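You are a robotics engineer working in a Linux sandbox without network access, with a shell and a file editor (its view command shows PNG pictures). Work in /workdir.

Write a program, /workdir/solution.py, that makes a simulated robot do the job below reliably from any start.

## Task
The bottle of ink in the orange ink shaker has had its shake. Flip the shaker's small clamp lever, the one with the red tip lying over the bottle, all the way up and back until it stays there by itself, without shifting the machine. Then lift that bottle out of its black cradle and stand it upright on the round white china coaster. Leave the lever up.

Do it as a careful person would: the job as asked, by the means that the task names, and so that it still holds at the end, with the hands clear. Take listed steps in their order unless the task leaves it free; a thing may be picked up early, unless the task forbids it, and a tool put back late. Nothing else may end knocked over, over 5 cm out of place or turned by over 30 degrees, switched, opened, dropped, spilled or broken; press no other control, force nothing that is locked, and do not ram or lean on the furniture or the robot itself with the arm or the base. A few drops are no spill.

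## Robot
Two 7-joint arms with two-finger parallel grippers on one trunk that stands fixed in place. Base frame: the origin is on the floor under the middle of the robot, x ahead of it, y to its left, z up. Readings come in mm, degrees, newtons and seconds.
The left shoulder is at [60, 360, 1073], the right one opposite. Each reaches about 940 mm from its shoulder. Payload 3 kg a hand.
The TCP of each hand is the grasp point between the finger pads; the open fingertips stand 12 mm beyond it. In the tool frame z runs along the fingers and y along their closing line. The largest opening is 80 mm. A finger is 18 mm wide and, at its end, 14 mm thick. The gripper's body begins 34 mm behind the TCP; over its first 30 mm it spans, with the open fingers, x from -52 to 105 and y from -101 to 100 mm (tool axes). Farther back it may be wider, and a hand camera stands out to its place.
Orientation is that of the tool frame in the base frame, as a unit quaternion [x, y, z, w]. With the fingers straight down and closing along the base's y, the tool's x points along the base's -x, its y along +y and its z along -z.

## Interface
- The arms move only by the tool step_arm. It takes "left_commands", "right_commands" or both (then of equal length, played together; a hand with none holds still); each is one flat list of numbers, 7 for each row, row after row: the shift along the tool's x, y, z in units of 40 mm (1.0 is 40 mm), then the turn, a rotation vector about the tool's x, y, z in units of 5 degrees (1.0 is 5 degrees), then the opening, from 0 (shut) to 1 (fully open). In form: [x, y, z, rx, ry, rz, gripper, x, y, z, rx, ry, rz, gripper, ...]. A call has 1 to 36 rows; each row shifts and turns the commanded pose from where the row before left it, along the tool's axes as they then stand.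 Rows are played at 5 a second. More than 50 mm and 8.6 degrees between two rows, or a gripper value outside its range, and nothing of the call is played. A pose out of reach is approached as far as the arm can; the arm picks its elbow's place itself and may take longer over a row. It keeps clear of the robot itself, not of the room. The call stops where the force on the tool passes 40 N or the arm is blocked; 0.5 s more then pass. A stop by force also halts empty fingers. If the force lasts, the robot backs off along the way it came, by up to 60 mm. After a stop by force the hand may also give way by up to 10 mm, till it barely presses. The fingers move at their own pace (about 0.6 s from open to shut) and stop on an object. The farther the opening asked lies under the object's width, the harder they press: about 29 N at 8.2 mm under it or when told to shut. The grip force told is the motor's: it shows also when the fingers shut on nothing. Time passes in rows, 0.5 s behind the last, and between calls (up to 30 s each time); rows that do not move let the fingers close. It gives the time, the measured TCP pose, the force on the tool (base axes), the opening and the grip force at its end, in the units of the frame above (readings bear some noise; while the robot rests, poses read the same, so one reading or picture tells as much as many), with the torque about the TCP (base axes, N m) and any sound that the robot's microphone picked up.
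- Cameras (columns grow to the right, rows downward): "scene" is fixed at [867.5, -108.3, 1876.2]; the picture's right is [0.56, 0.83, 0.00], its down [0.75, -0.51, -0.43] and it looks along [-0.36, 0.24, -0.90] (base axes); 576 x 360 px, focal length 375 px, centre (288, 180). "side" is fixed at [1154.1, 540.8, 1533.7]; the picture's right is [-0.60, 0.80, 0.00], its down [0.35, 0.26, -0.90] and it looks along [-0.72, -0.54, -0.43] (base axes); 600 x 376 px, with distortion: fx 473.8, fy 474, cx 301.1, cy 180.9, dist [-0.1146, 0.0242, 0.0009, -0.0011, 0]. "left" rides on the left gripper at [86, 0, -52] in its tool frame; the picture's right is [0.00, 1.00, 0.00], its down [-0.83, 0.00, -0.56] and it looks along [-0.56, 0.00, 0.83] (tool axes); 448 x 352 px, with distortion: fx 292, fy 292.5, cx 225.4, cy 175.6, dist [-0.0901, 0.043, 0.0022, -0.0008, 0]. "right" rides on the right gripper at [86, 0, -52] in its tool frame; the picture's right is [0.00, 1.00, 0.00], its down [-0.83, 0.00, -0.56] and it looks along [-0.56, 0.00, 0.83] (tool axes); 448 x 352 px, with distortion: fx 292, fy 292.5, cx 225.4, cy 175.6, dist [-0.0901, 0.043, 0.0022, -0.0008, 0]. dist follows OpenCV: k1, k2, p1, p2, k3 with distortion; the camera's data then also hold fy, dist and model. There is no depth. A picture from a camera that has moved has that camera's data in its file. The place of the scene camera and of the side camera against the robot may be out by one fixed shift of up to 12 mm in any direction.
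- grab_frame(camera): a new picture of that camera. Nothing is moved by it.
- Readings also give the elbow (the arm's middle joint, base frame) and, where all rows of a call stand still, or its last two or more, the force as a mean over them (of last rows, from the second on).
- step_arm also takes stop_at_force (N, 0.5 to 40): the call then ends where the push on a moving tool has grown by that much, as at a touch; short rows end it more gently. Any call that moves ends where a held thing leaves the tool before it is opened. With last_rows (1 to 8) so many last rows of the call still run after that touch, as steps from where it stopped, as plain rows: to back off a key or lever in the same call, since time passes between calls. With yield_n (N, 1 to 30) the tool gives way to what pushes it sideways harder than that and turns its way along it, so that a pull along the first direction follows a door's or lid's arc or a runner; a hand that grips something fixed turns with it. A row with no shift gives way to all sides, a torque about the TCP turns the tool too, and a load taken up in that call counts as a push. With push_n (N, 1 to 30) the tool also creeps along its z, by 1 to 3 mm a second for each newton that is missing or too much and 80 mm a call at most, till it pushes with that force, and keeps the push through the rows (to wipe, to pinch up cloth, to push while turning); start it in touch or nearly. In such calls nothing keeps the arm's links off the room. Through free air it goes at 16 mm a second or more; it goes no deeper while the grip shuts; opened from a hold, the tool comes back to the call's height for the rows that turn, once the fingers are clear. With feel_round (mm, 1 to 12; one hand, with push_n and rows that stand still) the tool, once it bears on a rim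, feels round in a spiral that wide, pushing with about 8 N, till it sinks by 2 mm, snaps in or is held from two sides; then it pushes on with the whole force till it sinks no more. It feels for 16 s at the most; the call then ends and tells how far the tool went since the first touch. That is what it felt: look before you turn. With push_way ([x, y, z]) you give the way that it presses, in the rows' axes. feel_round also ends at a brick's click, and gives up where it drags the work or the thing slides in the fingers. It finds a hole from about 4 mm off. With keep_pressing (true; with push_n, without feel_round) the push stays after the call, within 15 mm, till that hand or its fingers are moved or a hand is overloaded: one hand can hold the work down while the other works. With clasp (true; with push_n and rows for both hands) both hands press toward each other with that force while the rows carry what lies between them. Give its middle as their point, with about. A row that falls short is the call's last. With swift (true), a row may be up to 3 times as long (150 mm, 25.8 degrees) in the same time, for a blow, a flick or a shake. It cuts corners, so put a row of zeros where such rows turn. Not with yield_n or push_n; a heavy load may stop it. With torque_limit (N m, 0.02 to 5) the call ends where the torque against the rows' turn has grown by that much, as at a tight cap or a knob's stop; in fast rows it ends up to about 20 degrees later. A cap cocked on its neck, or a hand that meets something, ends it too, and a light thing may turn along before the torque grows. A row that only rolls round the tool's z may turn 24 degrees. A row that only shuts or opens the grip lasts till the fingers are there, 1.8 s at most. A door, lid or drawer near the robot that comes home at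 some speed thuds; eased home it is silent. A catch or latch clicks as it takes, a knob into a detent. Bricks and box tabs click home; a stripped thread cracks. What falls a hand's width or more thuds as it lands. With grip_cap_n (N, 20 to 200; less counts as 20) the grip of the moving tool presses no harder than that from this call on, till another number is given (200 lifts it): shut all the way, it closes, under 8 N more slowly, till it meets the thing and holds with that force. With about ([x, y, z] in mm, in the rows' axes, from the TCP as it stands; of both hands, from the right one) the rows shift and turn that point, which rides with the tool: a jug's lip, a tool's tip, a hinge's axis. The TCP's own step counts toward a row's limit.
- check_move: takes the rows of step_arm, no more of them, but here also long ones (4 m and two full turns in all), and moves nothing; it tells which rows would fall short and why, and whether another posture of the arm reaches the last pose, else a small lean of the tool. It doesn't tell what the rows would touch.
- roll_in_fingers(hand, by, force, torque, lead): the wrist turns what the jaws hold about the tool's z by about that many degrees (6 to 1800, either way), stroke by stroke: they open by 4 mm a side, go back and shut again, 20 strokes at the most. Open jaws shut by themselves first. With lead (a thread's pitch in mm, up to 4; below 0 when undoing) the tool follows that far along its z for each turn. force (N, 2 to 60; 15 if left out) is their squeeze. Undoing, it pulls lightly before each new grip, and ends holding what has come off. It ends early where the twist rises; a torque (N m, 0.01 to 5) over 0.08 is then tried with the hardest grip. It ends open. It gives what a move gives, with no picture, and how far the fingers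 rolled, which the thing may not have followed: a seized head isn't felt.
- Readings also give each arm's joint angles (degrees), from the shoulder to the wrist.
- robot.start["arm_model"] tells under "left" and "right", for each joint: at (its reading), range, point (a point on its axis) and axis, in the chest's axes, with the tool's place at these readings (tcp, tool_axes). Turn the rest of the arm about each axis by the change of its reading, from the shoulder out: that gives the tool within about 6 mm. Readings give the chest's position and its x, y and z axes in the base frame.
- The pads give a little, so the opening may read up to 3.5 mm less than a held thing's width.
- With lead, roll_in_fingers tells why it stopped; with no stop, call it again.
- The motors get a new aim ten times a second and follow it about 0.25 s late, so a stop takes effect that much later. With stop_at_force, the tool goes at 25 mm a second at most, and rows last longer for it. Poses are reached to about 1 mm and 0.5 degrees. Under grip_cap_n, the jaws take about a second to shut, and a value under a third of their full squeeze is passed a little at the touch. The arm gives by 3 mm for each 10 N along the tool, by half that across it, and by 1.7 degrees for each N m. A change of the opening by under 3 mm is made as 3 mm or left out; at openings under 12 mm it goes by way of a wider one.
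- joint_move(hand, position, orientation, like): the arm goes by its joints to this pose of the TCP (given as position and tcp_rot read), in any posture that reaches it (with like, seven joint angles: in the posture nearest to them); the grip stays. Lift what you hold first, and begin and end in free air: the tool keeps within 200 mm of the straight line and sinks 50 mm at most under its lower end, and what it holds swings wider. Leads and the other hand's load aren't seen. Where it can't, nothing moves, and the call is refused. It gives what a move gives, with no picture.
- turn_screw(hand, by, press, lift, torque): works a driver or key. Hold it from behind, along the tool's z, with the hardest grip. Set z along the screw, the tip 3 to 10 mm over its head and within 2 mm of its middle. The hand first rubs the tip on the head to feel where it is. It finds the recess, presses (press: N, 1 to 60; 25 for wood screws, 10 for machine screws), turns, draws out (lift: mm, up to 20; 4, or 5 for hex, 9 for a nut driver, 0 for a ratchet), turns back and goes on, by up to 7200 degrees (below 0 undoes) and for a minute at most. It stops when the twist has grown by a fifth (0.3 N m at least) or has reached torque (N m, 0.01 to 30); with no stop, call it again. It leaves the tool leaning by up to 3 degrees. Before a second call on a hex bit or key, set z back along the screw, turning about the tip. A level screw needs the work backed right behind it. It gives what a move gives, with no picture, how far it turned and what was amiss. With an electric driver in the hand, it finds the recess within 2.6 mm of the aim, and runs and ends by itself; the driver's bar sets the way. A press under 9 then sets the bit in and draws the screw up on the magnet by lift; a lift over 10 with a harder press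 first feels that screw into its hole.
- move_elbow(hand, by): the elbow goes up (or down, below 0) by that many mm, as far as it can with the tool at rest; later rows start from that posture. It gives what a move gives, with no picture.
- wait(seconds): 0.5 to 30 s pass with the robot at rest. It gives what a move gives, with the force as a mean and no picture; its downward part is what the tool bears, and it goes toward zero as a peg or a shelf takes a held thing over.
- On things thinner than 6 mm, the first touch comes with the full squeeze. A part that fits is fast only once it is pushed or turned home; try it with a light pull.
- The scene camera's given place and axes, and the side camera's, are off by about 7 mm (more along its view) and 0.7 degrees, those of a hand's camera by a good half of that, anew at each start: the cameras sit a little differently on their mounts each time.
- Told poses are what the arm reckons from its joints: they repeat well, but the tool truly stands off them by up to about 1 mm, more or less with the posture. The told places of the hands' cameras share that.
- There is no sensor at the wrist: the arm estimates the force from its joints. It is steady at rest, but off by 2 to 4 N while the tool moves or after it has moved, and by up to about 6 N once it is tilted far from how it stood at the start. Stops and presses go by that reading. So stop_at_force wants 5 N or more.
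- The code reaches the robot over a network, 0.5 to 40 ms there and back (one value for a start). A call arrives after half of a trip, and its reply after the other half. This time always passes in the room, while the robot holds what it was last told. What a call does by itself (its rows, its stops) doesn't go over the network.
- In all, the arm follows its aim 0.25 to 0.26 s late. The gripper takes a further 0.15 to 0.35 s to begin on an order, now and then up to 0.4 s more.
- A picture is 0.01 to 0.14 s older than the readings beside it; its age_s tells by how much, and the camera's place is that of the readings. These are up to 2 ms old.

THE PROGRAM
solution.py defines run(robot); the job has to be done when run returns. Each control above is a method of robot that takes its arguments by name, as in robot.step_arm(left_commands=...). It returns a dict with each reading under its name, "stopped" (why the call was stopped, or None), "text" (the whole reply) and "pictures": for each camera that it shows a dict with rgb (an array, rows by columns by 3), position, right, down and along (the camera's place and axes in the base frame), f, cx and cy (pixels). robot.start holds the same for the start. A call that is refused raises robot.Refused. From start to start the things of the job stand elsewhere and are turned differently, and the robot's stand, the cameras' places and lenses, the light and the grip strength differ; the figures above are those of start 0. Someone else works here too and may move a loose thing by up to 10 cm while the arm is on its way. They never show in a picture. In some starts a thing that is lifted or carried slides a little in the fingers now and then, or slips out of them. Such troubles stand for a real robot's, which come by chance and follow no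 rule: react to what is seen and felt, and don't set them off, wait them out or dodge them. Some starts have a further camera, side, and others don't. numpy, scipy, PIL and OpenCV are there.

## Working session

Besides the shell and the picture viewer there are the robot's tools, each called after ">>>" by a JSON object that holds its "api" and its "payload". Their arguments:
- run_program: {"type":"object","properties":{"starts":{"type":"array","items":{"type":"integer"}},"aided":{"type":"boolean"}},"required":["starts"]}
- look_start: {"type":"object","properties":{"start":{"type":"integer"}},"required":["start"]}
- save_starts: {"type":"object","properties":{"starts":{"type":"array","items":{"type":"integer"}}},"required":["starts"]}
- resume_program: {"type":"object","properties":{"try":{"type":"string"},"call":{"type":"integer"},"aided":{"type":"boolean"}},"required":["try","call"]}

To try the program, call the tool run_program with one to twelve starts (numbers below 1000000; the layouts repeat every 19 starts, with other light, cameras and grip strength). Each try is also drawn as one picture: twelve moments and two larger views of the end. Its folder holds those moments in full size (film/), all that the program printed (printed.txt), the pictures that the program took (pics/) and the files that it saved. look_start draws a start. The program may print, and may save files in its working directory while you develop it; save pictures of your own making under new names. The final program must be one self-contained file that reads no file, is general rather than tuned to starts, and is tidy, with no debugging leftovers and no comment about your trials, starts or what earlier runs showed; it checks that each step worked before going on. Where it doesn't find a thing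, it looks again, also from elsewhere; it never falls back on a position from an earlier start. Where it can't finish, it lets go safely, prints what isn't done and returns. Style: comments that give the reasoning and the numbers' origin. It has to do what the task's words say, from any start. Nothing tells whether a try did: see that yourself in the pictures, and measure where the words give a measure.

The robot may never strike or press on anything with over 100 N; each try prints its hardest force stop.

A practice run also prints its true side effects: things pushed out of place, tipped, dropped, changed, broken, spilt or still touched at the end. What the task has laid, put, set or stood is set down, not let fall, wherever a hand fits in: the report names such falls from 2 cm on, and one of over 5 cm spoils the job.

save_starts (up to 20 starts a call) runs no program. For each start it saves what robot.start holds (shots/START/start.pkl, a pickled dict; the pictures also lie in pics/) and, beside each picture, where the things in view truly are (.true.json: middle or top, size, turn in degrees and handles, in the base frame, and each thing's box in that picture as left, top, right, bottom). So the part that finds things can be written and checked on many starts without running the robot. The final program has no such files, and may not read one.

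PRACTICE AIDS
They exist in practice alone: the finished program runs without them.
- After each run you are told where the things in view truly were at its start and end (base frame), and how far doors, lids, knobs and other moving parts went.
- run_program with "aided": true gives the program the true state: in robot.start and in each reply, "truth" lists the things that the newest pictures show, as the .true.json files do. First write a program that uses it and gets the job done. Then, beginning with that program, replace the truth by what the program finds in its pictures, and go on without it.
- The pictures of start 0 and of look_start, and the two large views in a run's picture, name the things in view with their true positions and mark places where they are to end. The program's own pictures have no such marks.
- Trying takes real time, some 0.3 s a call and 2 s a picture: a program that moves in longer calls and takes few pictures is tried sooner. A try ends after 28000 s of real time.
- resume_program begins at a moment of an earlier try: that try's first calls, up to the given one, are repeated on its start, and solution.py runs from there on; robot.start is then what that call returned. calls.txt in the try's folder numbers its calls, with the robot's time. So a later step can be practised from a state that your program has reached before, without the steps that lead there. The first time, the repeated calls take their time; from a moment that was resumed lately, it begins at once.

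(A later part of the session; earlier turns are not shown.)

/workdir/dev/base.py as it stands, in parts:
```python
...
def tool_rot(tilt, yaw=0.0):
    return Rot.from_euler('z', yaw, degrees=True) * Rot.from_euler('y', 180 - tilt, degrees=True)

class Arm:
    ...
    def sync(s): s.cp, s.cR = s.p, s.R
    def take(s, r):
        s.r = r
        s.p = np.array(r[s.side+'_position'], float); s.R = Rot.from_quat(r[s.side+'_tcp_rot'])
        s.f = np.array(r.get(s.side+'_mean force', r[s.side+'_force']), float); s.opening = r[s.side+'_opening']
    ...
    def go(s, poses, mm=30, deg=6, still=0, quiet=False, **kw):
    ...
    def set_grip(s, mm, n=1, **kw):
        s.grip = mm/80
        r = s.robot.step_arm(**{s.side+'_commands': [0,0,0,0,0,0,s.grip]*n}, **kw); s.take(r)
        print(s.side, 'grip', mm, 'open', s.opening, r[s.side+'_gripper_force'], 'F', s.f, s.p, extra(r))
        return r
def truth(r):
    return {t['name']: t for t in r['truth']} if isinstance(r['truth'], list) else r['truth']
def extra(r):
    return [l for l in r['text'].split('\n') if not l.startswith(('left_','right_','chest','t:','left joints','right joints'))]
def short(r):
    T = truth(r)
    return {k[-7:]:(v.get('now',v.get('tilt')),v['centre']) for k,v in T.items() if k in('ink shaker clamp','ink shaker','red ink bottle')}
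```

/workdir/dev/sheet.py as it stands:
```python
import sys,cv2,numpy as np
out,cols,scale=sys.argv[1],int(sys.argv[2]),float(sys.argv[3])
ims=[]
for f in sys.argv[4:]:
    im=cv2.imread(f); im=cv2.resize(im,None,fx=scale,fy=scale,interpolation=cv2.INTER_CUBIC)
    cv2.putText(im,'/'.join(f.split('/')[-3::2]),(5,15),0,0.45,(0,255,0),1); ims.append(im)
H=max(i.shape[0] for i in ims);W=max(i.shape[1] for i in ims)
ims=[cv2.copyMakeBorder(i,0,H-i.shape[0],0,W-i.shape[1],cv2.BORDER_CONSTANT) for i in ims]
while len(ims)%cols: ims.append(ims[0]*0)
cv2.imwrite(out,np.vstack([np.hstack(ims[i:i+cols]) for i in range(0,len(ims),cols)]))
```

>>> {"api": "run_program", "payload": {"starts": [0,1,2,3,8,12], "aided": true}}

```text
start 0: the program ran to its end; ended at 69 s after 41 calls; force stops 0; side effects: none; picture: runs/005_start0/film.png
truly, at the start (base frame, mm): ink shaker clamp middle [718.0, 130.0, 1065.0], turned to -2.5 degrees (shut -100.0, open 0.0); red ink bottle middle [736.0, 130.0, 1014.0], turned 90.0 degrees; china coaster middle [703.0, -87.0, 884.0], turned 110.0 degrees
truly, at the end (base frame, mm): ink shaker clamp middle [786.0, 130.0, 1120.0], turned to -100.0 degrees (shut -100.0, open 0.0); red ink bottle middle [704.0, -86.0, 929.0], turned 62.0 degrees; china coaster middle [703.0, -87.0, 884.0], turned 110.0 degrees; ink shaker cradle middle [749.0, 130.0, 992.0], slid to -0.0 (shut -6.0, open 6.0); fish lino block middle [826.0, -130.0, 882.0], turned -87.0 degrees; ink shaker middle [736.0, 130.0, 922.0], turned -90.0 degrees; ink shaker power switch middle [622.0, 170.0, 923.0], turned to 0.0 degrees (shut 0.0, open 90.0); inking bench left drawer middle [759.0, -103.0, 760.0], slid to 0.0 (shut 0.0, open 360.0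); blue brayer middle [728.0, -311.0, 900.0], turned -90.0 degrees; blue brayer roller middle [816.0, -310.0, 902.0], turned to -0.6 degrees (shut 0.0, open 360.0); teal ink bottle middle [956.0, -65.0, 921.0], turned -90.0 degrees; ink shaker cord middle [972.0, 118.0, 895.0]; ink shaker plug middle [996.0, 130.0, 923.0], turned 90.0 degrees; red brayer middle [728.0, -451.0, 900.0], turned -90.0 degrees; embossing plate middle [1006.0, -270.0, 882.0], turned -90.0 degrees; red brayer roller middle [816.0, -450.0, 902.0], turned to -0.6 degrees (shut 0.0, open 360.0)
truly, parts that move: ink shaker clamp turns from -100 (shut) to 0 (open) degrees: -2.5 at the start, -100 to -2.5 on the way, -100 at the end; ink shaker cradle slides from -6 (shut) to 6 (open) mm: -0 at the start, -0 to 0.4 on the way, -0 at the end; ink shaker power switch turns from 0 (shut) to 90 (open) degrees: 0 at the start, 0 to 0 on the way, 0 at the end; inking bench left drawer slides from 0 (shut) to 360 (open) mm: 0 at the start, 0 to 0 on the way, 0 at the end; blue brayer roller turns from 0 (shut) to 360 (open) degrees: -0.6 at the start, -0.6 to -0.6 on the way, -0.6 at the end; red brayer roller turns from 0 (shut) to 360 (open) degrees: -0.6 at the start, -0.6 to -0.6 on the way, -0.6 at the end
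   31.   18.   97.   63.   39. -104.]
right t 49.9 aim [ 450 -420 1250] at [ 451.5 -419.4 1251.9] F [-0.9  0.5  0. ] open 80.0 None [] [-11. -34.  -0. 127.   5.  79. -31.]
left t 51.0 aim [ 690.1  130.  1086.5] at [ 689.9  129.6 1085.3] F [-1.1  0.   0.6] open 59.7 None [] [-28.  14.  50. 115. -47.  30.  55.]
left t 53.4 aim [ 736.  130. 1021.] at [ 736.1  130.  1020.1] F [-2.  -0.7  1.2] open 59.7 None [] [-20.  27.  43. 107. -62.  30.  63.]
left grip 0 open 36.7 29.0 F [-2.22  0.74  0.74] [ 736.1  130.4 1020. ] []
{'r clamp': (-100.0, [786.0, 130.0, 1120.0]), ' bottle': (0, [737.0, 131.0, 1014.0]), ' shaker': (0, [736.0, 130.0, 922.0])}
left t 56.9 aim [ 736.  130. 1063.] at [ 736.   130.3 1062. ] F [-1.4 -0.8  0.3] open 36.7 None [] [-22.  24.  46. 106. -55.  33.  57.]
{'r clamp': (-100.0, [786.0, 130.0, 1120.0]), ' bottle': (0, [737.0, 131.0, 1056.0]), ' shaker': (0, [736.0, 130.0, 922.0])}
coaster [703. -87. 884.] [703.0, -87.0, 884.0]
left t 60.5 aim [ 703.  -87. 1063.] at [ 702.8  -87.1 1061.7] F [-1.5  0.5  0.5] open 36.7 None [] [ -5.  40.  51.  89. -57.  37.  40.]
{'r clamp': (-100.0, [786.0, 130.0, 1120.0]), ' bottle': (0, [704.0, -87.0, 1055.0]), ' shaker': (0, [736.0, 130.0, 922.0])}
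left t 62.2 aim [703. -87. 951.] at [702.6 -86.2 949.9] F [0.9 1.  1.2] open 36.7 None [] [ -0.  47.  42.  90. -68.  28.  50.]
{'r clamp': (-100.0, [786.0, 130.0, 1120.0]), ' bottle': (0, [703.0, -86.0, 944.0]), ' shaker': (0, [736.0, 130.0, 922.0])}
left t 65.7 aim [703. -87. 931.] at [703.3 -86.7 935.3] F [ 1.7 -0.1  0.7] open 36.7 stopped in row 14 (left hand): the force on the tool changed by as much as was asked; the commanded pose now lies on the row's line, as far along as the tool got ["stopped in row 14 (left hand): the force on the tool changed by as much as was asked; the commanded pose now lies on the row's line, as far along as the tool got"] [  1.  48.  40.  90. -69.  27.  51.]
{'r clamp': (-100.0, [786.0, 130.0, 1120.0]), ' bottle': (0, [704.0, -86.0, 929.0]), ' shaker': (0, [736.0, 130.0, 922.0])}
left grip 60 open 59.7 0.1 F [ 1.51 -0.13  0.72] [703.3 -86.7 935.3] []
{'r clamp': (-100.0, [786.0, 130.0, 1120.0]), ' bottle': (0, [704.0, -86.0, 929.0]), ' shaker': (0, [736.0, 130.0, 922.0])}
left t 68.8 aim [ 657.7  -62.6 1009. ] at [ 657.6  -62.6 1009. ] F [-0.3 -0.2  1.3] open 59.7 None [] [ -8.  34.  47. 104. -61.  27.  49.]
{'r clamp': (-100.0, [786.0, 130.0, 1120.0]), ' bottle': (0, [704.0, -86.0, 929.0]), ' shaker': (0, [736.0, 130.0, 922.0])}

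start 1: the program ran to its end; ended at 70 s after 41 calls; force stops 0; side effects: settled red tipped; picture: runs/005_start1/film.png
truly, at the start (base frame, mm): ink shaker clamp middle [718.0, 130.0, 1065.0], turned to -2.5 degrees (shut -100.0, open 0.0); red ink bottle middle [736.0, 130.0, 1014.0], turned 90.0 degrees; china coaster middle [568.0, -285.0, 884.0], turned 2.0 degrees
truly, at the end (base frame, mm): ink shaker clamp middle [786.0, 130.0, 1120.0], turned to -100.0 degrees (shut -100.0, open 0.0); red ink bottle middle [557.0, -276.0, 907.0], turned 49.0 degrees; china coaster middle [568.0, -285.0, 884.0], turned 2.0 degrees; blue brayer middle [728.0, -311.0, 900.0], turned -90.0 degrees; red brayer middle [728.0, -451.0, 900.0], turned -90.0 degrees; blue brayer roller middle [816.0, -310.0, 902.0], turned to -0.6 degrees (shut 0.0, open 360.0); fish lino block middle [826.0, -130.0, 882.0], turned -87.0 degrees; red brayer roller middle [816.0, -450.0, 902.0], turned to -0.6 degrees (shut 0.0, open 360.0); inking bench left drawer middle [759.0, -103.0, 760.0], slid to 0.0 (shut 0.0, open 360.0); ink shaker cradle middle [749.0, 130.0, 992.0], slid to 0.0 (shut -6.0, open 6.0); ink shaker power switch middle [622.0, 170.0, 923.0], turned to 0.0 degrees (shut 0.0, open 90.0); ink shaker middle [736.0, 130.0, 922.0], turned -90.0 degrees
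truly, parts that move: ink shaker clamp turns from -100 (shut) to 0 (open) degrees: -2.5 at the start, -100 to -2.5 on the way, -100 at the end; ink shaker cradle slides from -6 (shut) to 6 (open) mm: -0 at the start, -0.1 to 0.3 on the way, 0 at the end; ink shaker power switch turns from 0 (shut) to 90 (open) degrees: 0 at the start, 0 to 0 on the way, 0 at the end; inking bench left drawer slides from 0 (shut) to 360 (open) mm: 0 at the start, 0 to 0 on the way, 0 at the end; blue brayer roller turns from 0 (shut) to 360 (open) degrees: -0.6 at the start, -0.6 to -0.6 on the way, -0.6 at the end; red brayer roller turns from 0 (shut) to 360 (open) degrees: -0.6 at the start, -0.6 to -0.6 on the way, -0.6 at the end
en 0.0 None [] [  10.   32.   23.   97.   60.   38. -103.]
right t 50.0 aim [ 450 -420 1250] at [ 449.3 -419.7 1251.2] F [ 1.6  1.6 -1.1] open 80.0 None [] [-14. -35.   2. 128.   7.  78. -33.]
left t 51.2 aim [ 690.1  130.  1086.5] at [ 691.2  129.9 1086.1] F [ 1.   0.1 -0.9] open 59.7 None [] [-17.  11.  39. 115. -42.  28.  52.]
left t 54.3 aim [ 736.  130. 1021.] at [ 736.2  130.6 1021.7] F [-0.9 -1.1  0.5] open 59.7 None [] [-11.  24.  32. 107. -54.  26.  59.]
left grip 0 open 36.7 30.0 F [-0.31 -0.75 -0.1 ] [ 737.   130.3 1020.9] []
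{'r clamp': (-100.0, [786.0, 130.0, 1120.0]), ' bottle': (0, [736.0, 130.0, 1014.0]), ' shaker': (0, [736.0, 130.0, 922.0])}
left t 57.8 aim [ 736.  130. 1063.] at [ 736.5  130.7 1062.8] F [ 0.7  0.  -2.4] open 35.9 None [] [-13.  21.  35. 106. -48.  30.  54.]
{'r clamp': (-100.0, [786.0, 130.0, 1120.0]), ' bottle': (0, [737.0, 130.0, 1043.0]), ' shaker': (0, [736.0, 130.0, 922.0])}
coaster [ 568. -285.  884.] [568.0, -285.0, 884.0]
left t 63.4 aim [ 568. -285. 1063.] at [ 568.2 -284.8 1062.2] F [ 1.3  0.7 -0.7] open 35.9 None [] [ 20.  45.  45.  77. -55.  41.  40.]
{'r clamp': (-100.0, [786.0, 130.0, 1120.0]), ' bottle': (43, [574.0, -290.0, 1044.0])}
left t 65.0 aim [ 568. -285.  951.] at [ 567.5 -285.3  950.4] F [0.5 1.4 0.3] open 35.9 None [] [ 24.  52.  39.  79. -64.  32.  48.]
{'r clamp': (-100.0, [786.0, 130.0, 1120.0]), ' bottle': (43, [573.0, -291.0, 932.0]), ' shaker': (0, [736.0, 130.0, 922.0])}
left t 66.7 aim [ 568. -285.  931.] at [ 568.5 -285.3  948.5] F [0.5 0.3 1.5] open 35.9 stopped in row 6 (left hand): the force on the tool changed by as much as was asked; the commanded pose now lies on the row's line, as far along as the tool got ["stopped in row 6 (left hand): the force on the tool changed by as much as was asked; the commanded pose now lies on the row's line, as far along as the tool got"] [ 24.  52.  38.  79. -64.  32.  48.]
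{'r clamp': (-100.0, [786.0, 130.0, 1120.0]), ' bottle': (44, [574.0, -291.0, 930.0]), ' shaker': (0, [736.0, 130.0, 922.0])}
left grip 60 open 59.7 0.0 F [0.47 0.37 1.79] [ 568.5 -285.3  948.5] []
{'r clamp': (-100.0, [786.0, 130.0, 1120.0]), ' bottle': (90, [557.0, -276.0, 907.0]), ' shaker': (0, [736.0, 130.0, 922.0])}
left t 69.7 aim [ 529.8 -251.1 1022.2] at [ 529.9 -250.1 1022. ] F [2.4 0.4 1.4] open 59.7 None [] [ 16.  38.  44.  94. -58.  32.  48.]
{'r clamp': (-100.0, [786.0, 130.0, 1120.0]), ' bottle': (90, [557.0, -276.0, 907.0]), ' shaker': (0, [736.0, 130.0, 922.0])}

start 2: the program ran to its end; ended at 68 s after 41 calls; force stops 0; side effects: none; picture: runs/005_start2/film.png
truly, at the start (base frame, mm): ink shaker clamp middle [768.0, 80.0, 1065.0], turned to -2.5 degrees (shut -100.0, open 0.0); red ink bottle middle [786.0, 80.0, 1014.0], turned 90.0 degrees; china coaster middle [664.0, -121.0, 884.0], turned -109.0 degrees; ink shaker power switch middle [671.0, 120.0, 923.0], turned to 0.0 degrees (shut 0.0, open 90.0); ink shaker cradle middle [799.0, 80.0, 992.0], slid to -0.0 (shut -6.0, open 6.0)
truly, at the end (base frame, mm): ink shaker clamp middle [836.0, 80.0, 1120.0], turned to -100.0 degrees (shut -100.0, open 0.0); red ink bottle middle [665.0, -122.0, 929.0], turned 59.0 degrees; china coaster middle [664.0, -121.0, 884.0], turned -109.0 degrees; ink shaker power switch middle [672.0, 120.0, 923.0], turned to 0.0 degrees (shut 0.0, open 90.0); ink shaker cradle middle [799.0, 80.0, 992.0], slid to -0.0 (shut -6.0, open 6.0); ink shaker middle [786.0, 80.0, 922.0], turned -90.0 degrees; fish lino block middle [876.0, -180.0, 882.0], turned -87.0 degrees; blue brayer middle [778.0, -361.0, 900.0], turned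 -90.0 degrees; inking bench left drawer middle [809.0, -153.0, 760.0], slid to 0.0 (shut 0.0, open 360.0); blue brayer roller middle [866.0, -360.0, 902.0], turned to -0.6 degrees (shut 0.0, open 360.0); teal ink bottle middle [1006.0, -115.0, 921.0], turned -90.0 degrees; red brayer middle [778.0, -501.0, 900.0], turned -90.0 degrees; ink shaker cord middle [1022.0, 68.0, 895.0]
truly, parts that move: ink shaker clamp turns from -100 (shut) to 0 (open) degrees: -2.5 at the start, -100 to -2.5 on the way, -100 at the end; ink shaker power switch turns from 0 (shut) to 90 (open) degrees: 0 at the start, 0 to 0 on the way, 0 at the end; ink shaker cradle slides from -6 (shut) to 6 (open) mm: -0 at the start, -0.1 to 0.4 on the way, -0 at the end; inking bench left drawer slides from 0 (shut) to 360 (open) mm: 0 at the start, 0 to 0 on the way, 0 at the end; blue brayer roller turns from 0 (shut) to 360 (open) degrees: -0.6 at the start, -0.6 to -0.6 on the way, -0.6 at the end; red brayer roller turns from 0 (shut) to 360 (open) degrees: -0.6 at the start, -0.6 to -0.6 on the way, -0.6 at the end
.   90.   54.   44. -101.]
right t 50.2 aim [ 450 -420 1250] at [ 449.6 -419.4 1249.8] F [-0.9 -1.1  0.6] open 80.0 None [] [-16. -35.   4. 128.   8.  78. -34.]
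left t 51.3 aim [ 740.1   80.  1086.5] at [ 740.1   80.1 1086.5] F [-1.2  1.3  1.6] open 59.6 None [] [  0.  21.  26. 100. -42.  34.  52.]
left t 53.6 aim [ 786.   80. 1021.] at [ 785.5   79.  1020.7] F [-2.  -1.7  3. ] open 59.6 None [] [  4.  33.  22.  91. -47.  31.  54.]
left grip 0 open 36.8 36.0 F [-1.59 -0.28  1.78] [ 786.6   80.  1020.3] []
{'r clamp': (-100.0, [836.0, 80.0, 1120.0]), ' bottle': (0, [788.0, 80.0, 1014.0]), ' shaker': (0, [786.0, 80.0, 922.0])}
left t 57.1 aim [ 786.   80. 1063.] at [ 785.9   79.8 1062.3] F [-1.4  0.  -1. ] open 36.8 None [] [  3.  30.  24.  90. -43.  35.  50.]
{'r clamp': (-100.0, [836.0, 80.0, 1120.0]), ' bottle': (0, [787.0, 80.0, 1056.0]), ' shaker': (0, [786.0, 80.0, 922.0])}
coaster [ 664. -121.  884.] [664.0, -121.0, 884.0]
left t 60.6 aim [ 664. -121. 1063.] at [ 663.2 -121.  1062.8] F [-1.1  0.8 -1.3] open 36.8 None [] [  8.  32.  36.  94. -42.  29.  35.]
{'r clamp': (-100.0, [836.0, 80.0, 1120.0]), ' bottle': (0, [664.0, -122.0, 1056.0]), ' shaker': (0, [786.0, 80.0, 922.0])}
left t 62.3 aim [ 664. -121.  951.] at [ 663.2 -121.5  950.1] F [-1.9  1.1 -1.7] open 36.8 None [] [ 14.  40.  27.  95. -54.  20.  46.]
{'r clamp': (-100.0, [836.0, 80.0, 1120.0]), ' bottle': (0, [665.0, -122.0, 944.0]), ' shaker': (0, [786.0, 80.0, 922.0])}
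left t 65.4 aim [ 664. -121.  931.] at [ 664.  -121.8  935.6] F [-2.   0.2  2.7] open 36.8 stopped in row 13 (left hand): the force on the tool changed by as much as was asked; the commanded pose now lies on the row's line, as far along as the tool got ["stopped in row 13 (left hand): the force on the tool changed by as much as was asked; the commanded pose now lies on the row's line, as far along as the tool got"] [ 15.  41.  25.  94. -55.  19.  47.]
{'r clamp': (-100.0, [836.0, 80.0, 1120.0]), ' bottle': (0, [665.0, -122.0, 929.0]), ' shaker': (0, [786.0, 80.0, 922.0])}
left grip 60 open 59.6 0.0 F [-2.06  0.25  2.84] [ 664.  -121.8  935.6] []
{'r clamp': (-100.0, [836.0, 80.0, 1120.0]), ' bottle': (0, [665.0, -122.0, 929.0]), ' shaker': (0, [786.0, 80.0, 922.0])}
left t 68.4 aim [ 619.7  -95.3 1009.3] at [ 619.5  -94.7 1009.4] F [-1.1 -0.2 -0.6] open 59.6 None [] [  9.  26.  31. 108. -48.  20.  44.]
{'r clamp': (-100.0, [836.0, 80.0, 1120.0]), ' bottle': (0, [665.0, -122.0, 929.0]), ' shaker': (0, [786.0, 80.0, 922.0])}

start 3: the program ran to its end; ended at 69 s after 41 calls; force stops 0; side effects: none; picture: runs/005_start3/film.png
truly, at the start (base frame, mm): ink shaker clamp middle [718.0, 80.0, 1065.0], turned to -2.5 degrees (shut -100.0, open 0.0); red ink bottle middle [736.0, 80.0, 1014.0], turned 90.0 degrees; china coaster middle [662.0, -106.0, 884.0], turned 78.0 degrees
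truly, at the end (base frame, mm): ink shaker clamp middle [786.0, 80.0, 1120.0], turned to -100.0 degrees (shut -100.0, open 0.0); red ink bottle middle [662.0, -107.0, 929.0], turned 60.0 degrees; china coaster middle [662.0, -106.0, 884.0], turned 78.0 degrees; ink shaker cradle middle [749.0, 80.0, 992.0], slid to 0.0 (shut -6.0, open 6.0); ink shaker middle [736.0, 80.0, 922.0], turned -90.0 degrees; ink shaker power switch middle [621.0, 120.0, 923.0], turned to 0.0 degrees (shut 0.0, open 90.0); fish lino block middle [826.0, -180.0, 882.0], turned -87.0 degrees; inking bench left drawer middle [759.0, -153.0, 760.0], slid to 0.0 (shut 0.0, open 360.0); blue brayer middle [728.0, -360.0, 900.0], turned -90.0 degrees; teal ink bottle middle [956.0, -115.0, 921.0], turned -90.0 degrees; blue brayer roller middle [816.0, -360.0, 902.0], turned to -0.6 degrees (shut 0.0, open 360.0); ink shaker cord middle [972.0, 68.0, 895.0]; ink shaker plug middle [996.0, 80.0, 923.0], turned 90.0 degrees; red brayer middle [728.0, -500.0, 900.0], turned -90.0 degrees
truly, parts that move: ink shaker clamp turns from -100 (shut) to 0 (open) degrees: -2.5 at the start, -100 to -2.5 on the way, -100 at the end; ink shaker cradle slides from -6 (shut) to 6 (open) mm: -0 at the start, -0.1 to 0.4 on the way, 0 at the end; ink shaker power switch turns from 0 (shut) to 90 (open) degrees: 0 at the start, 0 to 0 on the way, 0 at the end; inking bench left drawer slides from 0 (shut) to 360 (open) mm: 0 at the start, 0 to 0 on the way, 0 at the end; blue brayer roller turns from 0 (shut) to 360 (open) degrees: -0.6 at the start, -0.6 to -0.6 on the way, -0.6 at the end; red brayer roller turns from 0 (shut) to 360 (open) degrees: -0.6 at the start, -0.6 to -0.6 on the way, -0.6 at the end
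 13.  102.   66.   44. -108.]
right t 50.4 aim [ 450 -420 1250] at [ 450.  -419.1 1250.4] F [ 0.   1.  -0.5] open 80.1 None [] [-12. -34.   0. 128.   5.  79. -32.]
left t 51.5 aim [ 690.1   80.  1086.5] at [ 691.1   79.3 1087. ] F [ 1.5 -1.5 -1.1] open 59.9 None [] [-10.  15.  37. 110. -45.  32.  57.]
left t 53.8 aim [ 736.   80. 1021.] at [ 736.9   79.4 1020.7] F [-1.4 -1.7  2.4] open 59.9 None [] [ -4.  27.  31. 102. -54.  30.  62.]
left grip 0 open 36.7 33.9 F [ 0.49 -2.67  1.1 ] [ 737.2   79.7 1020.9] []
{'r clamp': (-100.0, [786.0, 80.0, 1120.0]), ' bottle': (0, [737.0, 80.0, 1014.0]), ' shaker': (0, [736.0, 80.0, 922.0])}
left t 58.1 aim [ 736.   80. 1063.] at [ 736.5   79.5 1063. ] F [ 1.3 -1.9 -1.9] open 36.7 None [] [ -8.  24.  35. 101. -51.  34.  58.]
{'r clamp': (-100.0, [786.0, 80.0, 1120.0]), ' bottle': (0, [737.0, 80.0, 1056.0]), ' shaker': (0, [736.0, 80.0, 922.0])}
coaster [ 662. -106.  884.] [662.0, -106.0, 884.0]
left t 61.3 aim [ 662. -106. 1063.] at [ 662.1 -106.3 1062.8] F [1.1 0.3 0.1] open 36.7 None [] [  0.  33.  44.  96. -50.  31.  39.]
{'r clamp': (-100.0, [786.0, 80.0, 1120.0]), ' bottle': (0, [662.0, -106.0, 1056.0]), ' shaker': (0, [736.0, 80.0, 922.0])}
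left t 63.0 aim [ 662. -106.  951.] at [ 662.7 -106.5  951.4] F [-0.1 -0.6  0.4] open 36.7 None [] [  6.  41.  34.  96. -62.  22.  50.]
{'r clamp': (-100.0, [786.0, 80.0, 1120.0]), ' bottle': (0, [663.0, -107.0, 945.0]), ' shaker': (0, [736.0, 80.0, 922.0])}
left t 66.1 aim [ 662. -106.  931.] at [ 662.  -107.3  938.2] F [ 0.7 -1.7  0.3] open 36.7 stopped in row 13 (left hand): the force on the tool changed by as much as was asked; the commanded pose now lies on the row's line, as far along as the tool got ["stopped in row 13 (left hand): the force on the tool changed by as much as was asked; the commanded pose now lies on the row's line, as far along as the tool got"] [  8.  42.  33.  96. -64.  22.  52.]
{'r clamp': (-100.0, [786.0, 80.0, 1120.0]), ' bottle': (1, [662.0, -107.0, 931.0]), ' shaker': (0, [736.0, 80.0, 922.0])}
left grip 60 open 59.6 0.0 F [-0.35 -2.62  1.6 ] [ 662.  -107.3  938.2] []
{'r clamp': (-100.0, [786.0, 80.0, 1120.0]), ' bottle': (0, [662.0, -107.0, 929.0]), ' shaker': (0, [736.0, 80.0, 922.0])}
left t 69.2 aim [ 617.4  -81.3 1011.9] at [ 618.3  -79.3 1011.2] F [ 0.1 -2.5 -0.4] open 59.6 None [] [ -1.  27.  40. 109. -54.  21.  48.]
{'r clamp': (-100.0, [786.0, 80.0, 1120.0]), ' bottle': (0, [662.0, -107.0, 929.0]), ' shaker': (0, [736.0, 80.0, 922.0])}

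start 8: the program ran to its end; ended at 70 s after 41 calls; force stops 0; side effects: none; picture: runs/005_start8/film.png
truly, at the start (base frame, mm): ink shaker clamp middle [718.0, 180.0, 1065.0], turned to -2.5 degrees (shut -100.0, open 0.0); red ink bottle middle [736.0, 180.0, 1014.0], turned 90.0 degrees; china coaster middle [613.0, -84.0, 884.0], turned -149.0 degrees; ink shaker cradle middle [749.0, 180.0, 992.0], slid to -0.0 (shut -6.0, open 6.0); ink shaker power switch middle [621.0, 220.0, 923.0], turned to 0.0 degrees (shut 0.0, open 90.0); ink shaker middle [736.0, 180.0, 922.0], turned -90.0 degrees
truly, at the end (base frame, mm): ink shaker clamp middle [786.0, 180.0, 1120.0], turned to -100.0 degrees (shut -100.0, open 0.0); red ink bottle middle [614.0, -83.0, 929.0], turned 59.0 degrees; china coaster middle [613.0, -84.0, 884.0], turned -149.0 degrees; blue brayer middle [728.0, -261.0, 900.0], turned -90.0 degrees; fish lino block middle [826.0, -80.0, 882.0], turned -87.0 degrees; ink shaker power switch middle [622.0, 220.0, 923.0], turned to 0.0 degrees (shut 0.0, open 90.0); ink shaker cradle middle [749.0, 180.0, 992.0], slid to 0.0 (shut -6.0, open 6.0); ink shaker middle [736.0, 180.0, 922.0], turned -90.0 degrees; inking bench left drawer middle [759.0, -53.0, 760.0], slid to 0.0 (shut 0.0, open 360.0); blue brayer roller middle [816.0, -260.0, 902.0], turned to -0.6 degrees (shut 0.0, open 360.0); red brayer middle [728.0, -401.0, 900.0], turned -90.0 degrees; teal ink bottle middle [956.0, -15.0, 921.0], turned -90.0 degrees; red brayer roller middle [816.0, -400.0, 902.0], turned to -0.6 degrees (shut 0.0, open 360.0)
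truly, parts that move: ink shaker clamp turns from -100 (shut) to 0 (open) degrees: -2.5 at the start, -100 to -2.5 on the way, -100 at the end; ink shaker cradle slides from -6 (shut) to 6 (open) mm: -0 at the start, -0.3 to -0 on the way, 0 at the end; ink shaker power switch turns from 0 (shut) to 90 (open) degrees: 0 at the start, 0 to 0 on the way, 0 at the end; inking bench left drawer slides from 0 (shut) to 360 (open) mm: 0 at the start, 0 to 0 on the way, 0 at the end; blue brayer roller turns from 0 (shut) to 360 (open) degrees: -0.6 at the start, -0.6 to -0.6 on the way, -0.6 at the end; red brayer roller turns from 0 (shut) to 360 (open) degrees: -0.6 at the start, -0.6 to -0.6 on the way, -0.6 at the end
 8.  38.  32.  92.  49.  32. -94.]
right t 50.0 aim [ 450 -420 1250] at [ 448.9 -420.3 1249. ] F [ 1.6  0.5 -1.4] open 79.3 None [] [-18. -35.   5. 128.   9.  78. -35.]
left t 51.2 aim [ 690.1  180.  1086.5] at [ 690.3  180.1 1085.6] F [ 3.  -0.6 -1.7] open 60.6 None [] [-31.   9.  48. 120. -39.  24.  46.]
left t 53.6 aim [ 736.  180. 1021.] at [ 736.8  179.9 1020. ] F [ 2.1  0.4 -2.4] open 60.6 None [] [-23.  24.  40. 111. -56.  25.  57.]
left grip 0 open 36.7 21.7 F [ 0.97 -0.7  -1.61] [ 737.3  180.2 1020.2] []
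{'r clamp': (-100.0, [786.0, 180.0, 1120.0]), ' bottle': (0, [737.0, 180.0, 1014.0]), ' shaker': (0, [736.0, 180.0, 922.0])}
left t 57.6 aim [ 736.  180. 1063.] at [ 736.8  180.8 1062. ] F [ 1.1 -1.2 -3.9] open 36.7 None [] [-26.  20.  44. 110. -49.  28.  50.]
{'r clamp': (-100.0, [786.0, 180.0, 1120.0]), ' bottle': (0, [737.0, 181.0, 1056.0]), ' shaker': (0, [736.0, 180.0, 922.0])}
coaster [613. -84. 884.] [613.0, -84.0, 884.0]
left t 61.6 aim [ 613.  -84. 1063.] at [ 614.1  -83.1 1061.5] F [ 2.7 -1.  -3.5] open 36.7 None [] [-10.  26.  53. 108. -52.  28.  44.]
{'r clamp': (-100.0, [786.0, 180.0, 1120.0]), ' bottle': (0, [614.0, -83.0, 1055.0]), ' shaker': (0, [736.0, 180.0, 922.0])}
left t 63.5 aim [613. -84. 951.] at [613.6 -83.6 949.7] F [ 1.2 -1.3 -1.3] open 36.7 None [] [ -0.  34.  39. 108. -71.  20.  59.]
{'r clamp': (-100.0, [786.0, 180.0, 1120.0]), ' bottle': (0, [613.0, -84.0, 943.0]), ' shaker': (0, [736.0, 180.0, 922.0])}
left t 66.9 aim [613. -84. 931.] at [614.6 -83.6 935.5] F [ 1.4 -1.5 -1.1] open 36.7 stopped in row 14 (left hand): the force on the tool changed by as much as was asked; the commanded pose now lies on the row's line, as far along as the tool got ["stopped in row 14 (left hand): the force on the tool changed by as much as was asked; the commanded pose now lies on the row's line, as far along as the tool got"] [  1.  36.  37. 107. -73.  19.  62.]
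{'r clamp': (-100.0, [786.0, 180.0, 1120.0]), ' bottle': (0, [614.0, -83.0, 929.0]), ' shaker': (0, [736.0, 180.0, 922.0])}
left grip 60 open 59.8 0.0 F [ 1.32 -1.33 -1.23] [614.6 -83.6 935.5] []
{'r clamp': (-100.0, [786.0, 180.0, 1120.0]), ' bottle': (0, [614.0, -83.0, 929.0]), ' shaker': (0, [736.0, 180.0, 922.0])}
left t 70.0 aim [ 570.4  -57.  1009.2] at [ 569.5  -56.9 1008.5] F [ 2.  -1.8 -3. ] open 59.8 None [] [ -9.  20.  47. 120. -58.  18.  52.]
{'r clamp': (-100.0, [786.0, 180.0, 1120.0]), ' bottle': (0, [614.0, -83.0, 929.0]), ' shaker': (0, [736.0, 180.0, 922.0])}

start 12: the program ran to its end; ended at 68 s after 41 calls; force stops 0; side effects: settled red tipped; picture: runs/005_start12/film.png
truly, at the start (base frame, mm): ink shaker clamp middle [768.0, 180.0, 1065.0], turned to -2.5 degrees (shut -100.0, open 0.0); red ink bottle middle [786.0, 180.0, 1014.0], turned 90.0 degrees; china coaster middle [759.0, -90.0, 884.0], turned -136.0 degrees; ink shaker power switch middle [671.0, 220.0, 923.0], turned to 0.0 degrees (shut 0.0, open 90.0)
truly, at the end (base frame, mm): ink shaker clamp middle [836.0, 180.0, 1120.0], turned to -100.0 degrees (shut -100.0, open 0.0); red ink bottle middle [755.0, -89.0, 907.0], turned 64.0 degrees; china coaster middle [759.0, -90.0, 884.0], turned -136.0 degrees; fish lino block middle [876.0, -80.0, 882.0], turned -87.0 degrees; blue brayer middle [778.0, -261.0, 900.0], turned -90.0 degrees; ink shaker cradle middle [799.0, 180.0, 992.0], slid to 0.0 (shut -6.0, open 6.0); blue brayer roller middle [866.0, -260.0, 902.0], turned to -0.6 degrees (shut 0.0, open 360.0); ink shaker middle [786.0, 180.0, 922.0], turned -90.0 degrees; inking bench left drawer middle [809.0, -53.0, 760.0], slid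 to 0.0 (shut 0.0, open 360.0); ink shaker power switch middle [671.0, 220.0, 923.0], turned to 0.0 degrees (shut 0.0, open 90.0); teal ink bottle middle [1006.0, -15.0, 921.0], turned -90.0 degrees; red brayer middle [778.0, -401.0, 900.0], turned -90.0 degrees; red brayer roller middle [866.0, -400.0, 902.0], turned to -0.6 degrees (shut 0.0, open 360.0); embossing plate middle [1056.0, -220.0, 882.0], turned -90.0 degrees; ink shaker cord middle [1022.0, 168.0, 895.0]; ink shaker plug middle [1046.0, 180.0, 923.0], turned 90.0 degrees
truly, parts that move: ink shaker clamp turns from -100 (shut) to 0 (open) degrees: -2.5 at the start, -100 to -2.5 on the way, -100 at the end; ink shaker power switch turns from 0 (shut) to 90 (open) degrees: 0 at the start, 0 to 0 on the way, 0 at the end; ink shaker cradle slides from -6 (shut) to 6 (open) mm: -0 at the start, -0.3 to -0 on the way, 0 at the end; inking bench left drawer slides from 0 (shut) to 360 (open) mm: 0 at the start, 0 to 0 on the way, 0 at the end; blue brayer roller turns from 0 (shut) to 360 (open) degrees: -0.6 at the start, -0.6 to -0.6 on the way, -0.6 at the end; red brayer roller turns from 0 (shut) to 360 (open) degrees: -0.6 at the start, -0.6 to -0.6 on the way, -0.6 at the end
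  46.  32.  80.  40.  36. -88.]
right t 50.0 aim [ 450 -420 1250] at [ 449.8 -421.  1250.2] F [ 1.1 -0.8  0.6] open 79.7 None [] [-16. -35.   3. 128.   8.  79. -34.]
left t 51.2 aim [ 740.1  180.  1086.5] at [ 739.8  179.6 1085.6] F [-1.1 -0.5  0.1] open 60.5 None [] [ -9.  15.  25. 110. -34.  26.  40.]
left t 53.6 aim [ 786.  180. 1021.] at [ 785.5  179.8 1020.7] F [-2.6 -0.1  1.3] open 60.5 None [] [ -5.  27.  20. 101. -41.  23.  45.]
left grip 0 open 36.7 29.8 F [-2.52 -0.1   1.27] [ 785.5  179.9 1020.5] []
{'r clamp': (-100.0, [836.0, 180.0, 1120.0]), ' bottle': (0, [786.0, 180.0, 1014.0]), ' shaker': (0, [786.0, 180.0, 922.0])}
left t 57.1 aim [ 786.  180. 1063.] at [ 786.1  179.7 1061.9] F [-1.8 -1.6 -0.5] open 35.6 None [] [ -6.  24.  23. 100. -37.  27.  40.]
{'r clamp': (-100.0, [836.0, 180.0, 1120.0]), ' bottle': (0, [786.0, 180.0, 1039.0]), ' shaker': (0, [786.0, 180.0, 922.0])}
coaster [759. -90. 884.] [759.0, -90.0, 884.0]
left t 61.1 aim [ 759.  -90. 1063.] at [ 758.8  -90.1 1061.9] F [-0.5 -0.6 -0.4] open 35.9 None [] [ 11.  42.  31.  76. -39.  36.  28.]
{'r clamp': (-100.0, [836.0, 180.0, 1120.0]), ' bottle': (53, [767.0, -94.0, 1042.0]), ' shaker': (0, [786.0, 180.0, 922.0])}
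left t 62.9 aim [759. -90. 951.] at [758.9 -90.5 949.8] F [-0.8 -0.2 -0.5] open 35.9 None [] [ 13.  50.  26.  78. -46.  26.  35.]
{'r clamp': (-100.0, [836.0, 180.0, 1120.0]), ' bottle': (53, [767.0, -94.0, 930.0]), ' shaker': (0, [786.0, 180.0, 922.0])}
left t 64.6 aim [759. -90. 931.] at [759.  -90.2 947.6] F [-0.6  0.5 -0.2] open 35.9 stopped in row 6 (left hand): the force on the tool changed by as much as was asked; the commanded pose now lies on the row's line, as far along as the tool got ["stopped in row 6 (left hand): the force on the tool changed by as much as was asked; the commanded pose now lies on the row's line, as far along as the tool got"] [ 13.  50.  25.  78. -46.  25.  36.]
{'r clamp': (-100.0, [836.0, 180.0, 1120.0]), ' bottle': (53, [768.0, -94.0, 927.0]), ' shaker': (0, [786.0, 180.0, 922.0])}
left grip 60 open 59.7 0.1 F [-0.68  0.32  0.02] [759.  -90.2 947.6] []
{'r clamp': (-100.0, [836.0, 180.0, 1120.0]), ' bottle': (90, [755.0, -89.0, 907.0]), ' shaker': (0, [786.0, 180.0, 922.0])}
left t 67.6 aim [ 712.7  -67.4 1021.3] at [ 712.2  -66.7 1020.6] F [ 0.1 -0.9  0. ] open 59.7 None [] [  8.  35.  29.  93. -43.  26.  35.]
{'r clamp': (-100.0, [836.0, 180.0, 1120.0]), ' bottle': (90, [755.0, -89.0, 907.0]), ' shaker': (0, [786.0, 180.0, 922.0])}
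```

```bash
cd /workdir; for s in 0 1 2 3 8 12; do echo "== $s $(grep '^hold' runs/005_start$s/printed.txt | cut -c1-70)"; grep '  phi' runs/005_start$s/printed.txt | python3 -c "
import sys,re
o=[]
for l in sys.stdin:
    m=re.search(r'phi (\d+) fn (\S+).*clamp.: \((\S+),',l); o.append('%s:%s@%s'%(m[1],m[2],m[3][1:]))
print(' '.join(o))"; done; python3 dev/sheet.py v/a.png 4 1 $(ls runs/005_start0/pics/0[1-9]*_left.png | head -4) $(ls runs/005_start1/pics/0[1-9]*_left.png | tail -4)  $(ls runs/005_start12/pics/0[1-9]*_left.png | tail -4)
```

```text
== 0 hold [675.3  71.2 979.4] [-0.6, 2.9, 29.5] []
2:17.9@3.1 10:17.5@10.1 20:14.2@19.5 30:15.0@28.1 45:15.4@41.4 60:14.3@56.1 75:15.1@71.2 85:14.7@81.4 92:15.1@88.1 95:13.7@91.0 97:13.0@93.0 99:13.2@95.0 100:15.2@95.7 101:14.6@96.8 102:14.2@97.6 103:14.0@98.5 104:12.7@99.8 105:15.9@100.0 106:19.7@100.0
== 1 hold [675.6  69.8 979.1] [-0.4, 2.4, 30.3] []
2:17.6@3.9 10:18.3@11.1 20:15.4@21.3 30:15.7@30.4 45:17.1@43.4 60:16.1@58.4 75:17.9@73.4 85:16.2@83.0 92:17.1@89.4 95:16.5@92.2 97:16.5@94.2 99:17.7@95.8 100:16.6@96.5 101:16.1@97.5 102:15.8@98.2 103:16.1@99.1 104:15.7@100.0 105:19.9@100.0 106:24.0@100.0
== 2 hold [725.2  20.2 979.3] [-4.1, -3.2, 28.9] []
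2:16.7@2.6 10:23.4@7.1 20:19.4@17.8 30:19.7@26.6 45:18.5@40.7 60:20.5@54.8 75:21.0@70.2 85:19.6@80.1 92:20.2@87.0 95:20.0@90.1 97:19.1@91.8 99:19.2@93.7 100:20.1@94.7 101:20.3@95.7 102:20.8@96.7 103:20.7@97.7 104:18.0@98.7 105:20.1@99.5 106:21.7@100.0
== 3 hold [675.7  21.4 979.3] [-3.8, 1.4, 29.6] []
2:16.8@5.3 10:13.2@13.4 20:10.6@22.0 30:9.6@30.7 45:11.3@43.4 60:12.3@58.4 75:12.6@73.0 85:11.3@82.7 92:11.1@89.2 95:13.6@92.0 97:13.9@93.9 99:12.3@95.6 100:12.8@96.5 101:11.9@97.7 102:13.0@98.2 103:13.5@99.4 104:13.2@100.0 105:15.8@100.0 106:21.2@100.0
== 8 hold [675.2 121.5 979.5] [4.7, 0.3, 30.0] []
2:18.6@3.1 10:19.0@10.0 20:16.3@19.8 30:16.0@28.5 45:17.0@41.6 60:17.7@56.4 75:17.6@71.6 85:18.4@81.5 92:18.3@88.3 95:18.0@91.5 97:17.3@93.2 99:18.3@95.3 100:18.7@95.9 101:17.8@97.1 102:18.3@97.9 103:17.2@99.0 104:19.5@99.7 105:20.4@100.0 106:24.0@100.0
== 12 hold [724.8 120.5 979.4] [-0.6, -1.3, 29.7] []
2:18.6@3.2 10:18.5@10.1 20:15.0@20.5 30:15.7@29.4 45:15.9@42.1 60:15.1@57.4 75:15.1@72.3 85:15.4@82.1 92:15.2@88.9 95:14.9@91.8 97:15.3@93.4 99:14.4@95.3 100:14.9@95.9 101:14.8@97.4 102:15.1@97.9 103:15.4@98.8 104:14.9@99.9 105:16.3@100.0 106:21.9@100.0
```

View /workdir/v/a.png

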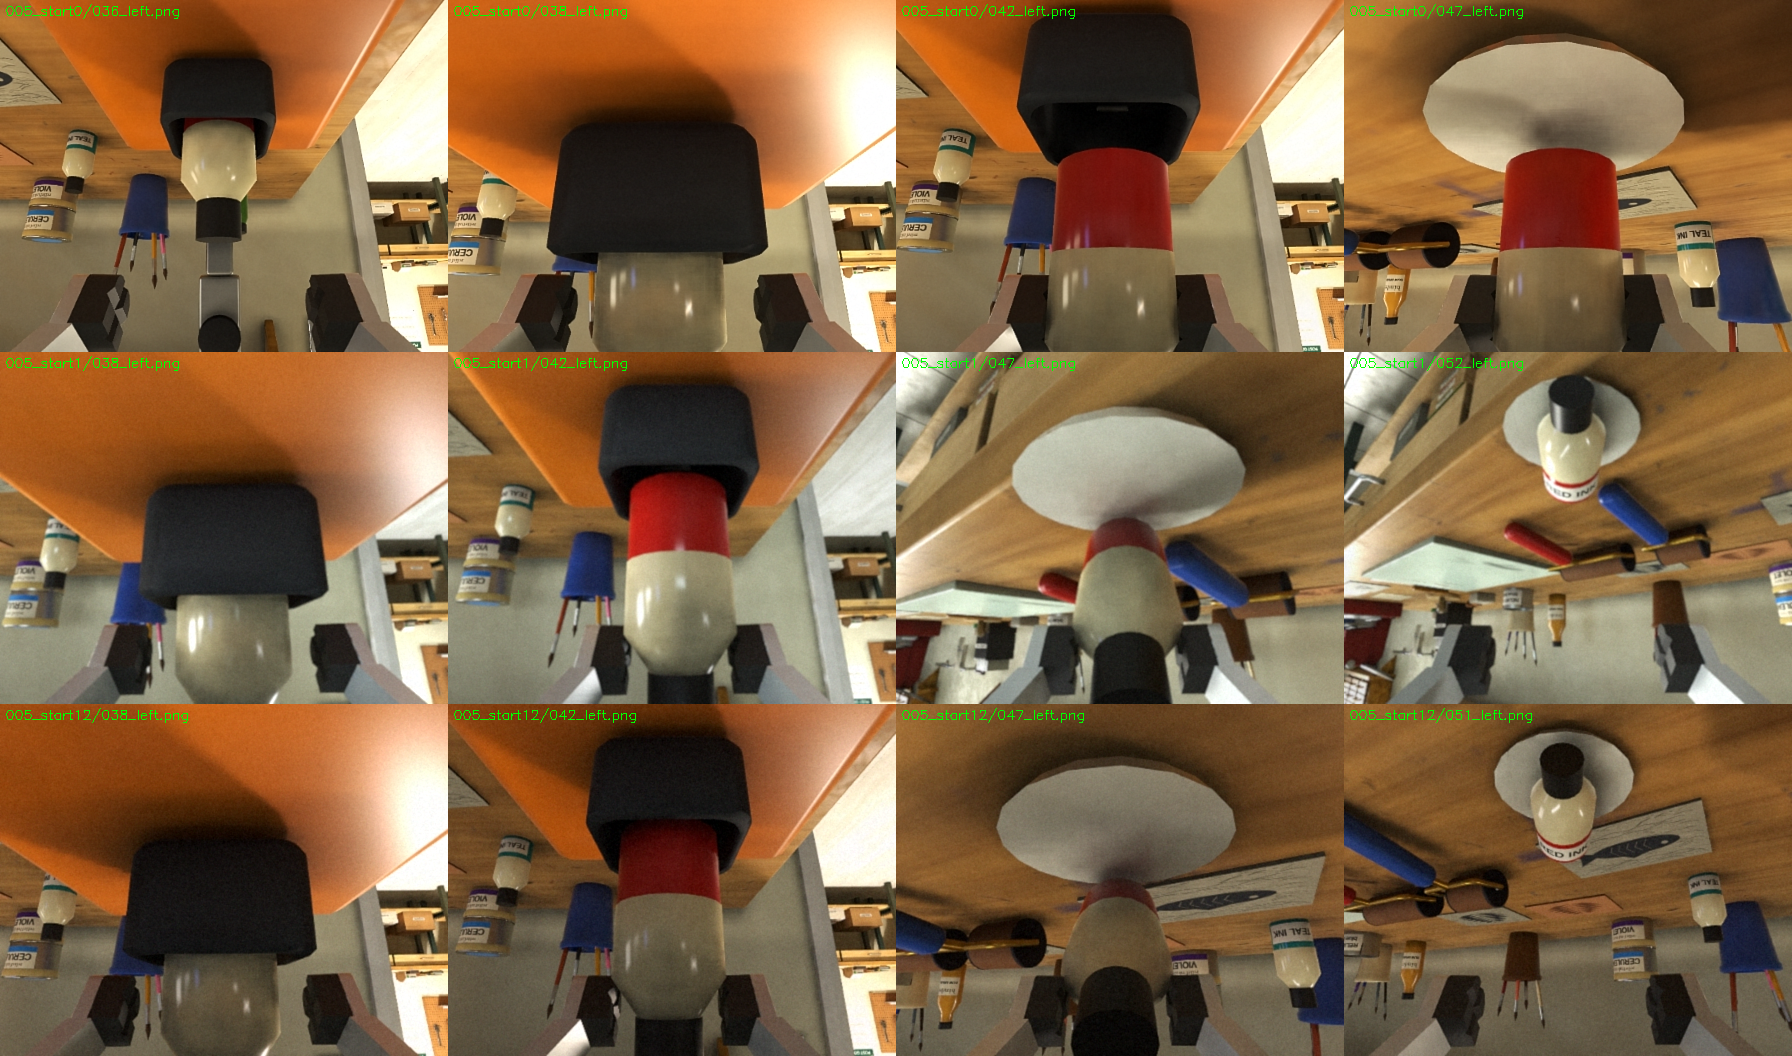

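```bash
cd /workdir; cat > dev/e5.py <<'E'
import builtins
LOG=open('log.txt','w')
def print(*a): builtins.print(*a,file=LOG,flush=True)
def run(robot):
    L, R = Arm(robot,'left'), Arm(robot,'right')
    shots=[]
    def shot(name, cam):
        g=robot.grab_frame(camera=cam); a=L if cam!='right' else R
        shots.append(dict(name=name,cam=cam,pic=g['pictures'][cam],truth=truth(g),p=a.p,q=a.R.as_quat(),opening=a.opening)); return g
    def rel(r):
        T=truth(r); b=T.get('red ink bottle')
        if b: print('   REL t',r['t'],'tcp',L.p,'bottle-tcp',np.round(np.array(b['centre'])-L.p,1),'tilt',b['tilt'],'open',L.opening,r['left_gripper_force'],'coaster',T.get('china coaster',{}).get('centre'),r['stopped'],extra(r))
    T = truth(robot.start); P = np.array(T['ink shaker clamp']['pivot'])
    B = np.array([P[0]-40, P[1], 965.]); O=B-(0,0,85)
    L.go([(O+(-130,0,330),tool_rot(0))],still=1); shot('V1','left')
    L.set_grip(0); shot('V1c','left'); L.grip=1
    Q = tool_rot(48,0)
    L.go([(O+(-110,0,260),tool_rot(25))],still=1); shot('V15','left')
    L.go([(O+(-100,0,200),Q)],still=1); shot('V2','left')
    L.set_grip(0); shot('V2c','left')
    QR = tool_rot(54,85)
    hold = B+(-62,-55,0) - QR.apply([9,0,12])
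    R.go([(hold+(-30,-160,200), tool_rot(30,55))],still=1); shot('R1','right')
    R.grip=0
    R.go([(hold+(0,-60,50), QR)],still=2); shot('R2','right')
    R.go([(hold+(0,0,4), QR)],mm=15)
    def tcp(phi, r=88):
        a = np.radians(phi)
        C = P + r*np.array([-np.cos(a),0,np.sin(a)]) - 6*np.array([np.sin(a),0,np.cos(a)])
        return C - Q.apply([-9,0,12])
    r = robot.step_arm(right_commands=[0,0,0,0,0,0,0]*8, push_n=30, keep_pressing=True, push_way=list(QR.inv().apply([0,0,-1.])))
    R.take(r); print('hold', R.p, r['right_force'], extra(r))
    L.go([(tcp(-10)+(-35,0,0), Q),(tcp(-10), Q)], mm=8)
    L.go([(tcp(a), Q) for a in range(-8,99,3)], mm=5)
    r=L.go([(tcp(104.5), Q)], mm=1, still=2); print(short(r))
    r=L.go([(L.p+(-60,0,0), Q)], mm=8,still=1); shot('up','left')
    R.take(L.r); R.sync(); R.go([(R.p+(0,-10,40),QR)]); R.sync(); R.grip=1
    R.go([(hold+(-50,-150,150), tool_rot(40,60)), ((430,-400,1250), tool_rot(0,30))],still=1); shot('Rpark','right')
    G = tool_rot(35,0)
    g = B+(0,0,56)
    L.grip=70/80
    L.go([(g+G.apply([0,0,-110]), G)],still=1); shot('pre','left')
    L.go([(g, G)], mm=10,still=1); shot('at','left')
    r=L.set_grip(0); rel(r); shot('held0','left')
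    for dz in (8,16,24,32,42,52,62):
        r=L.go([(g+(0,0,dz), G)], mm=5,quiet=True); rel(r)
    shot('held1','left'); r=shot('scene','scene')
    C = np.array(truth(r).get('china coaster',T['china coaster'])['centre'])
    yaw = np.degrees(np.arctan2(C[1]-360, C[0]-60))*0.8
    top = np.array([C[0],C[1],g[2]+62]); a=L.cp
    for k in range(1,7):
        r=L.go([(a+(top-a)*k/6,tool_rot(35,yaw*k/6))],mm=15,quiet=True); rel(r)
    G2 = tool_rot(35,yaw)
    r=L.go([((C[0],C[1],888+48+50),G2)], mm=15,still=1); rel(r); shot('held2','left'); shot('Rpark2','right'); r=shot('scene2','scene')
    C = np.array(truth(r).get('china coaster',T['china coaster'])['centre'])
    r=L.go([((C[0],C[1],888+48+25),G2)], mm=15,still=1); rel(r); shot('held3','left')
    if L.opening>10:
        r=L.go([((C[0],C[1],888+44),G2)], mm=2, stop_at_force=6); rel(r); shot('down','left')
    r=L.set_grip(70); rel(r)
    r=L.go([(L.p+G2.apply([0,0,-90]),G2)], mm=15,still=1); rel(r); shot('end','left'); shot('scene3','scene')
    pickle.dump(shots,open('shots.pkl','wb'))
E
cat dev/base.py dev/e5.py > solution.py
```

```text
(no output)
```

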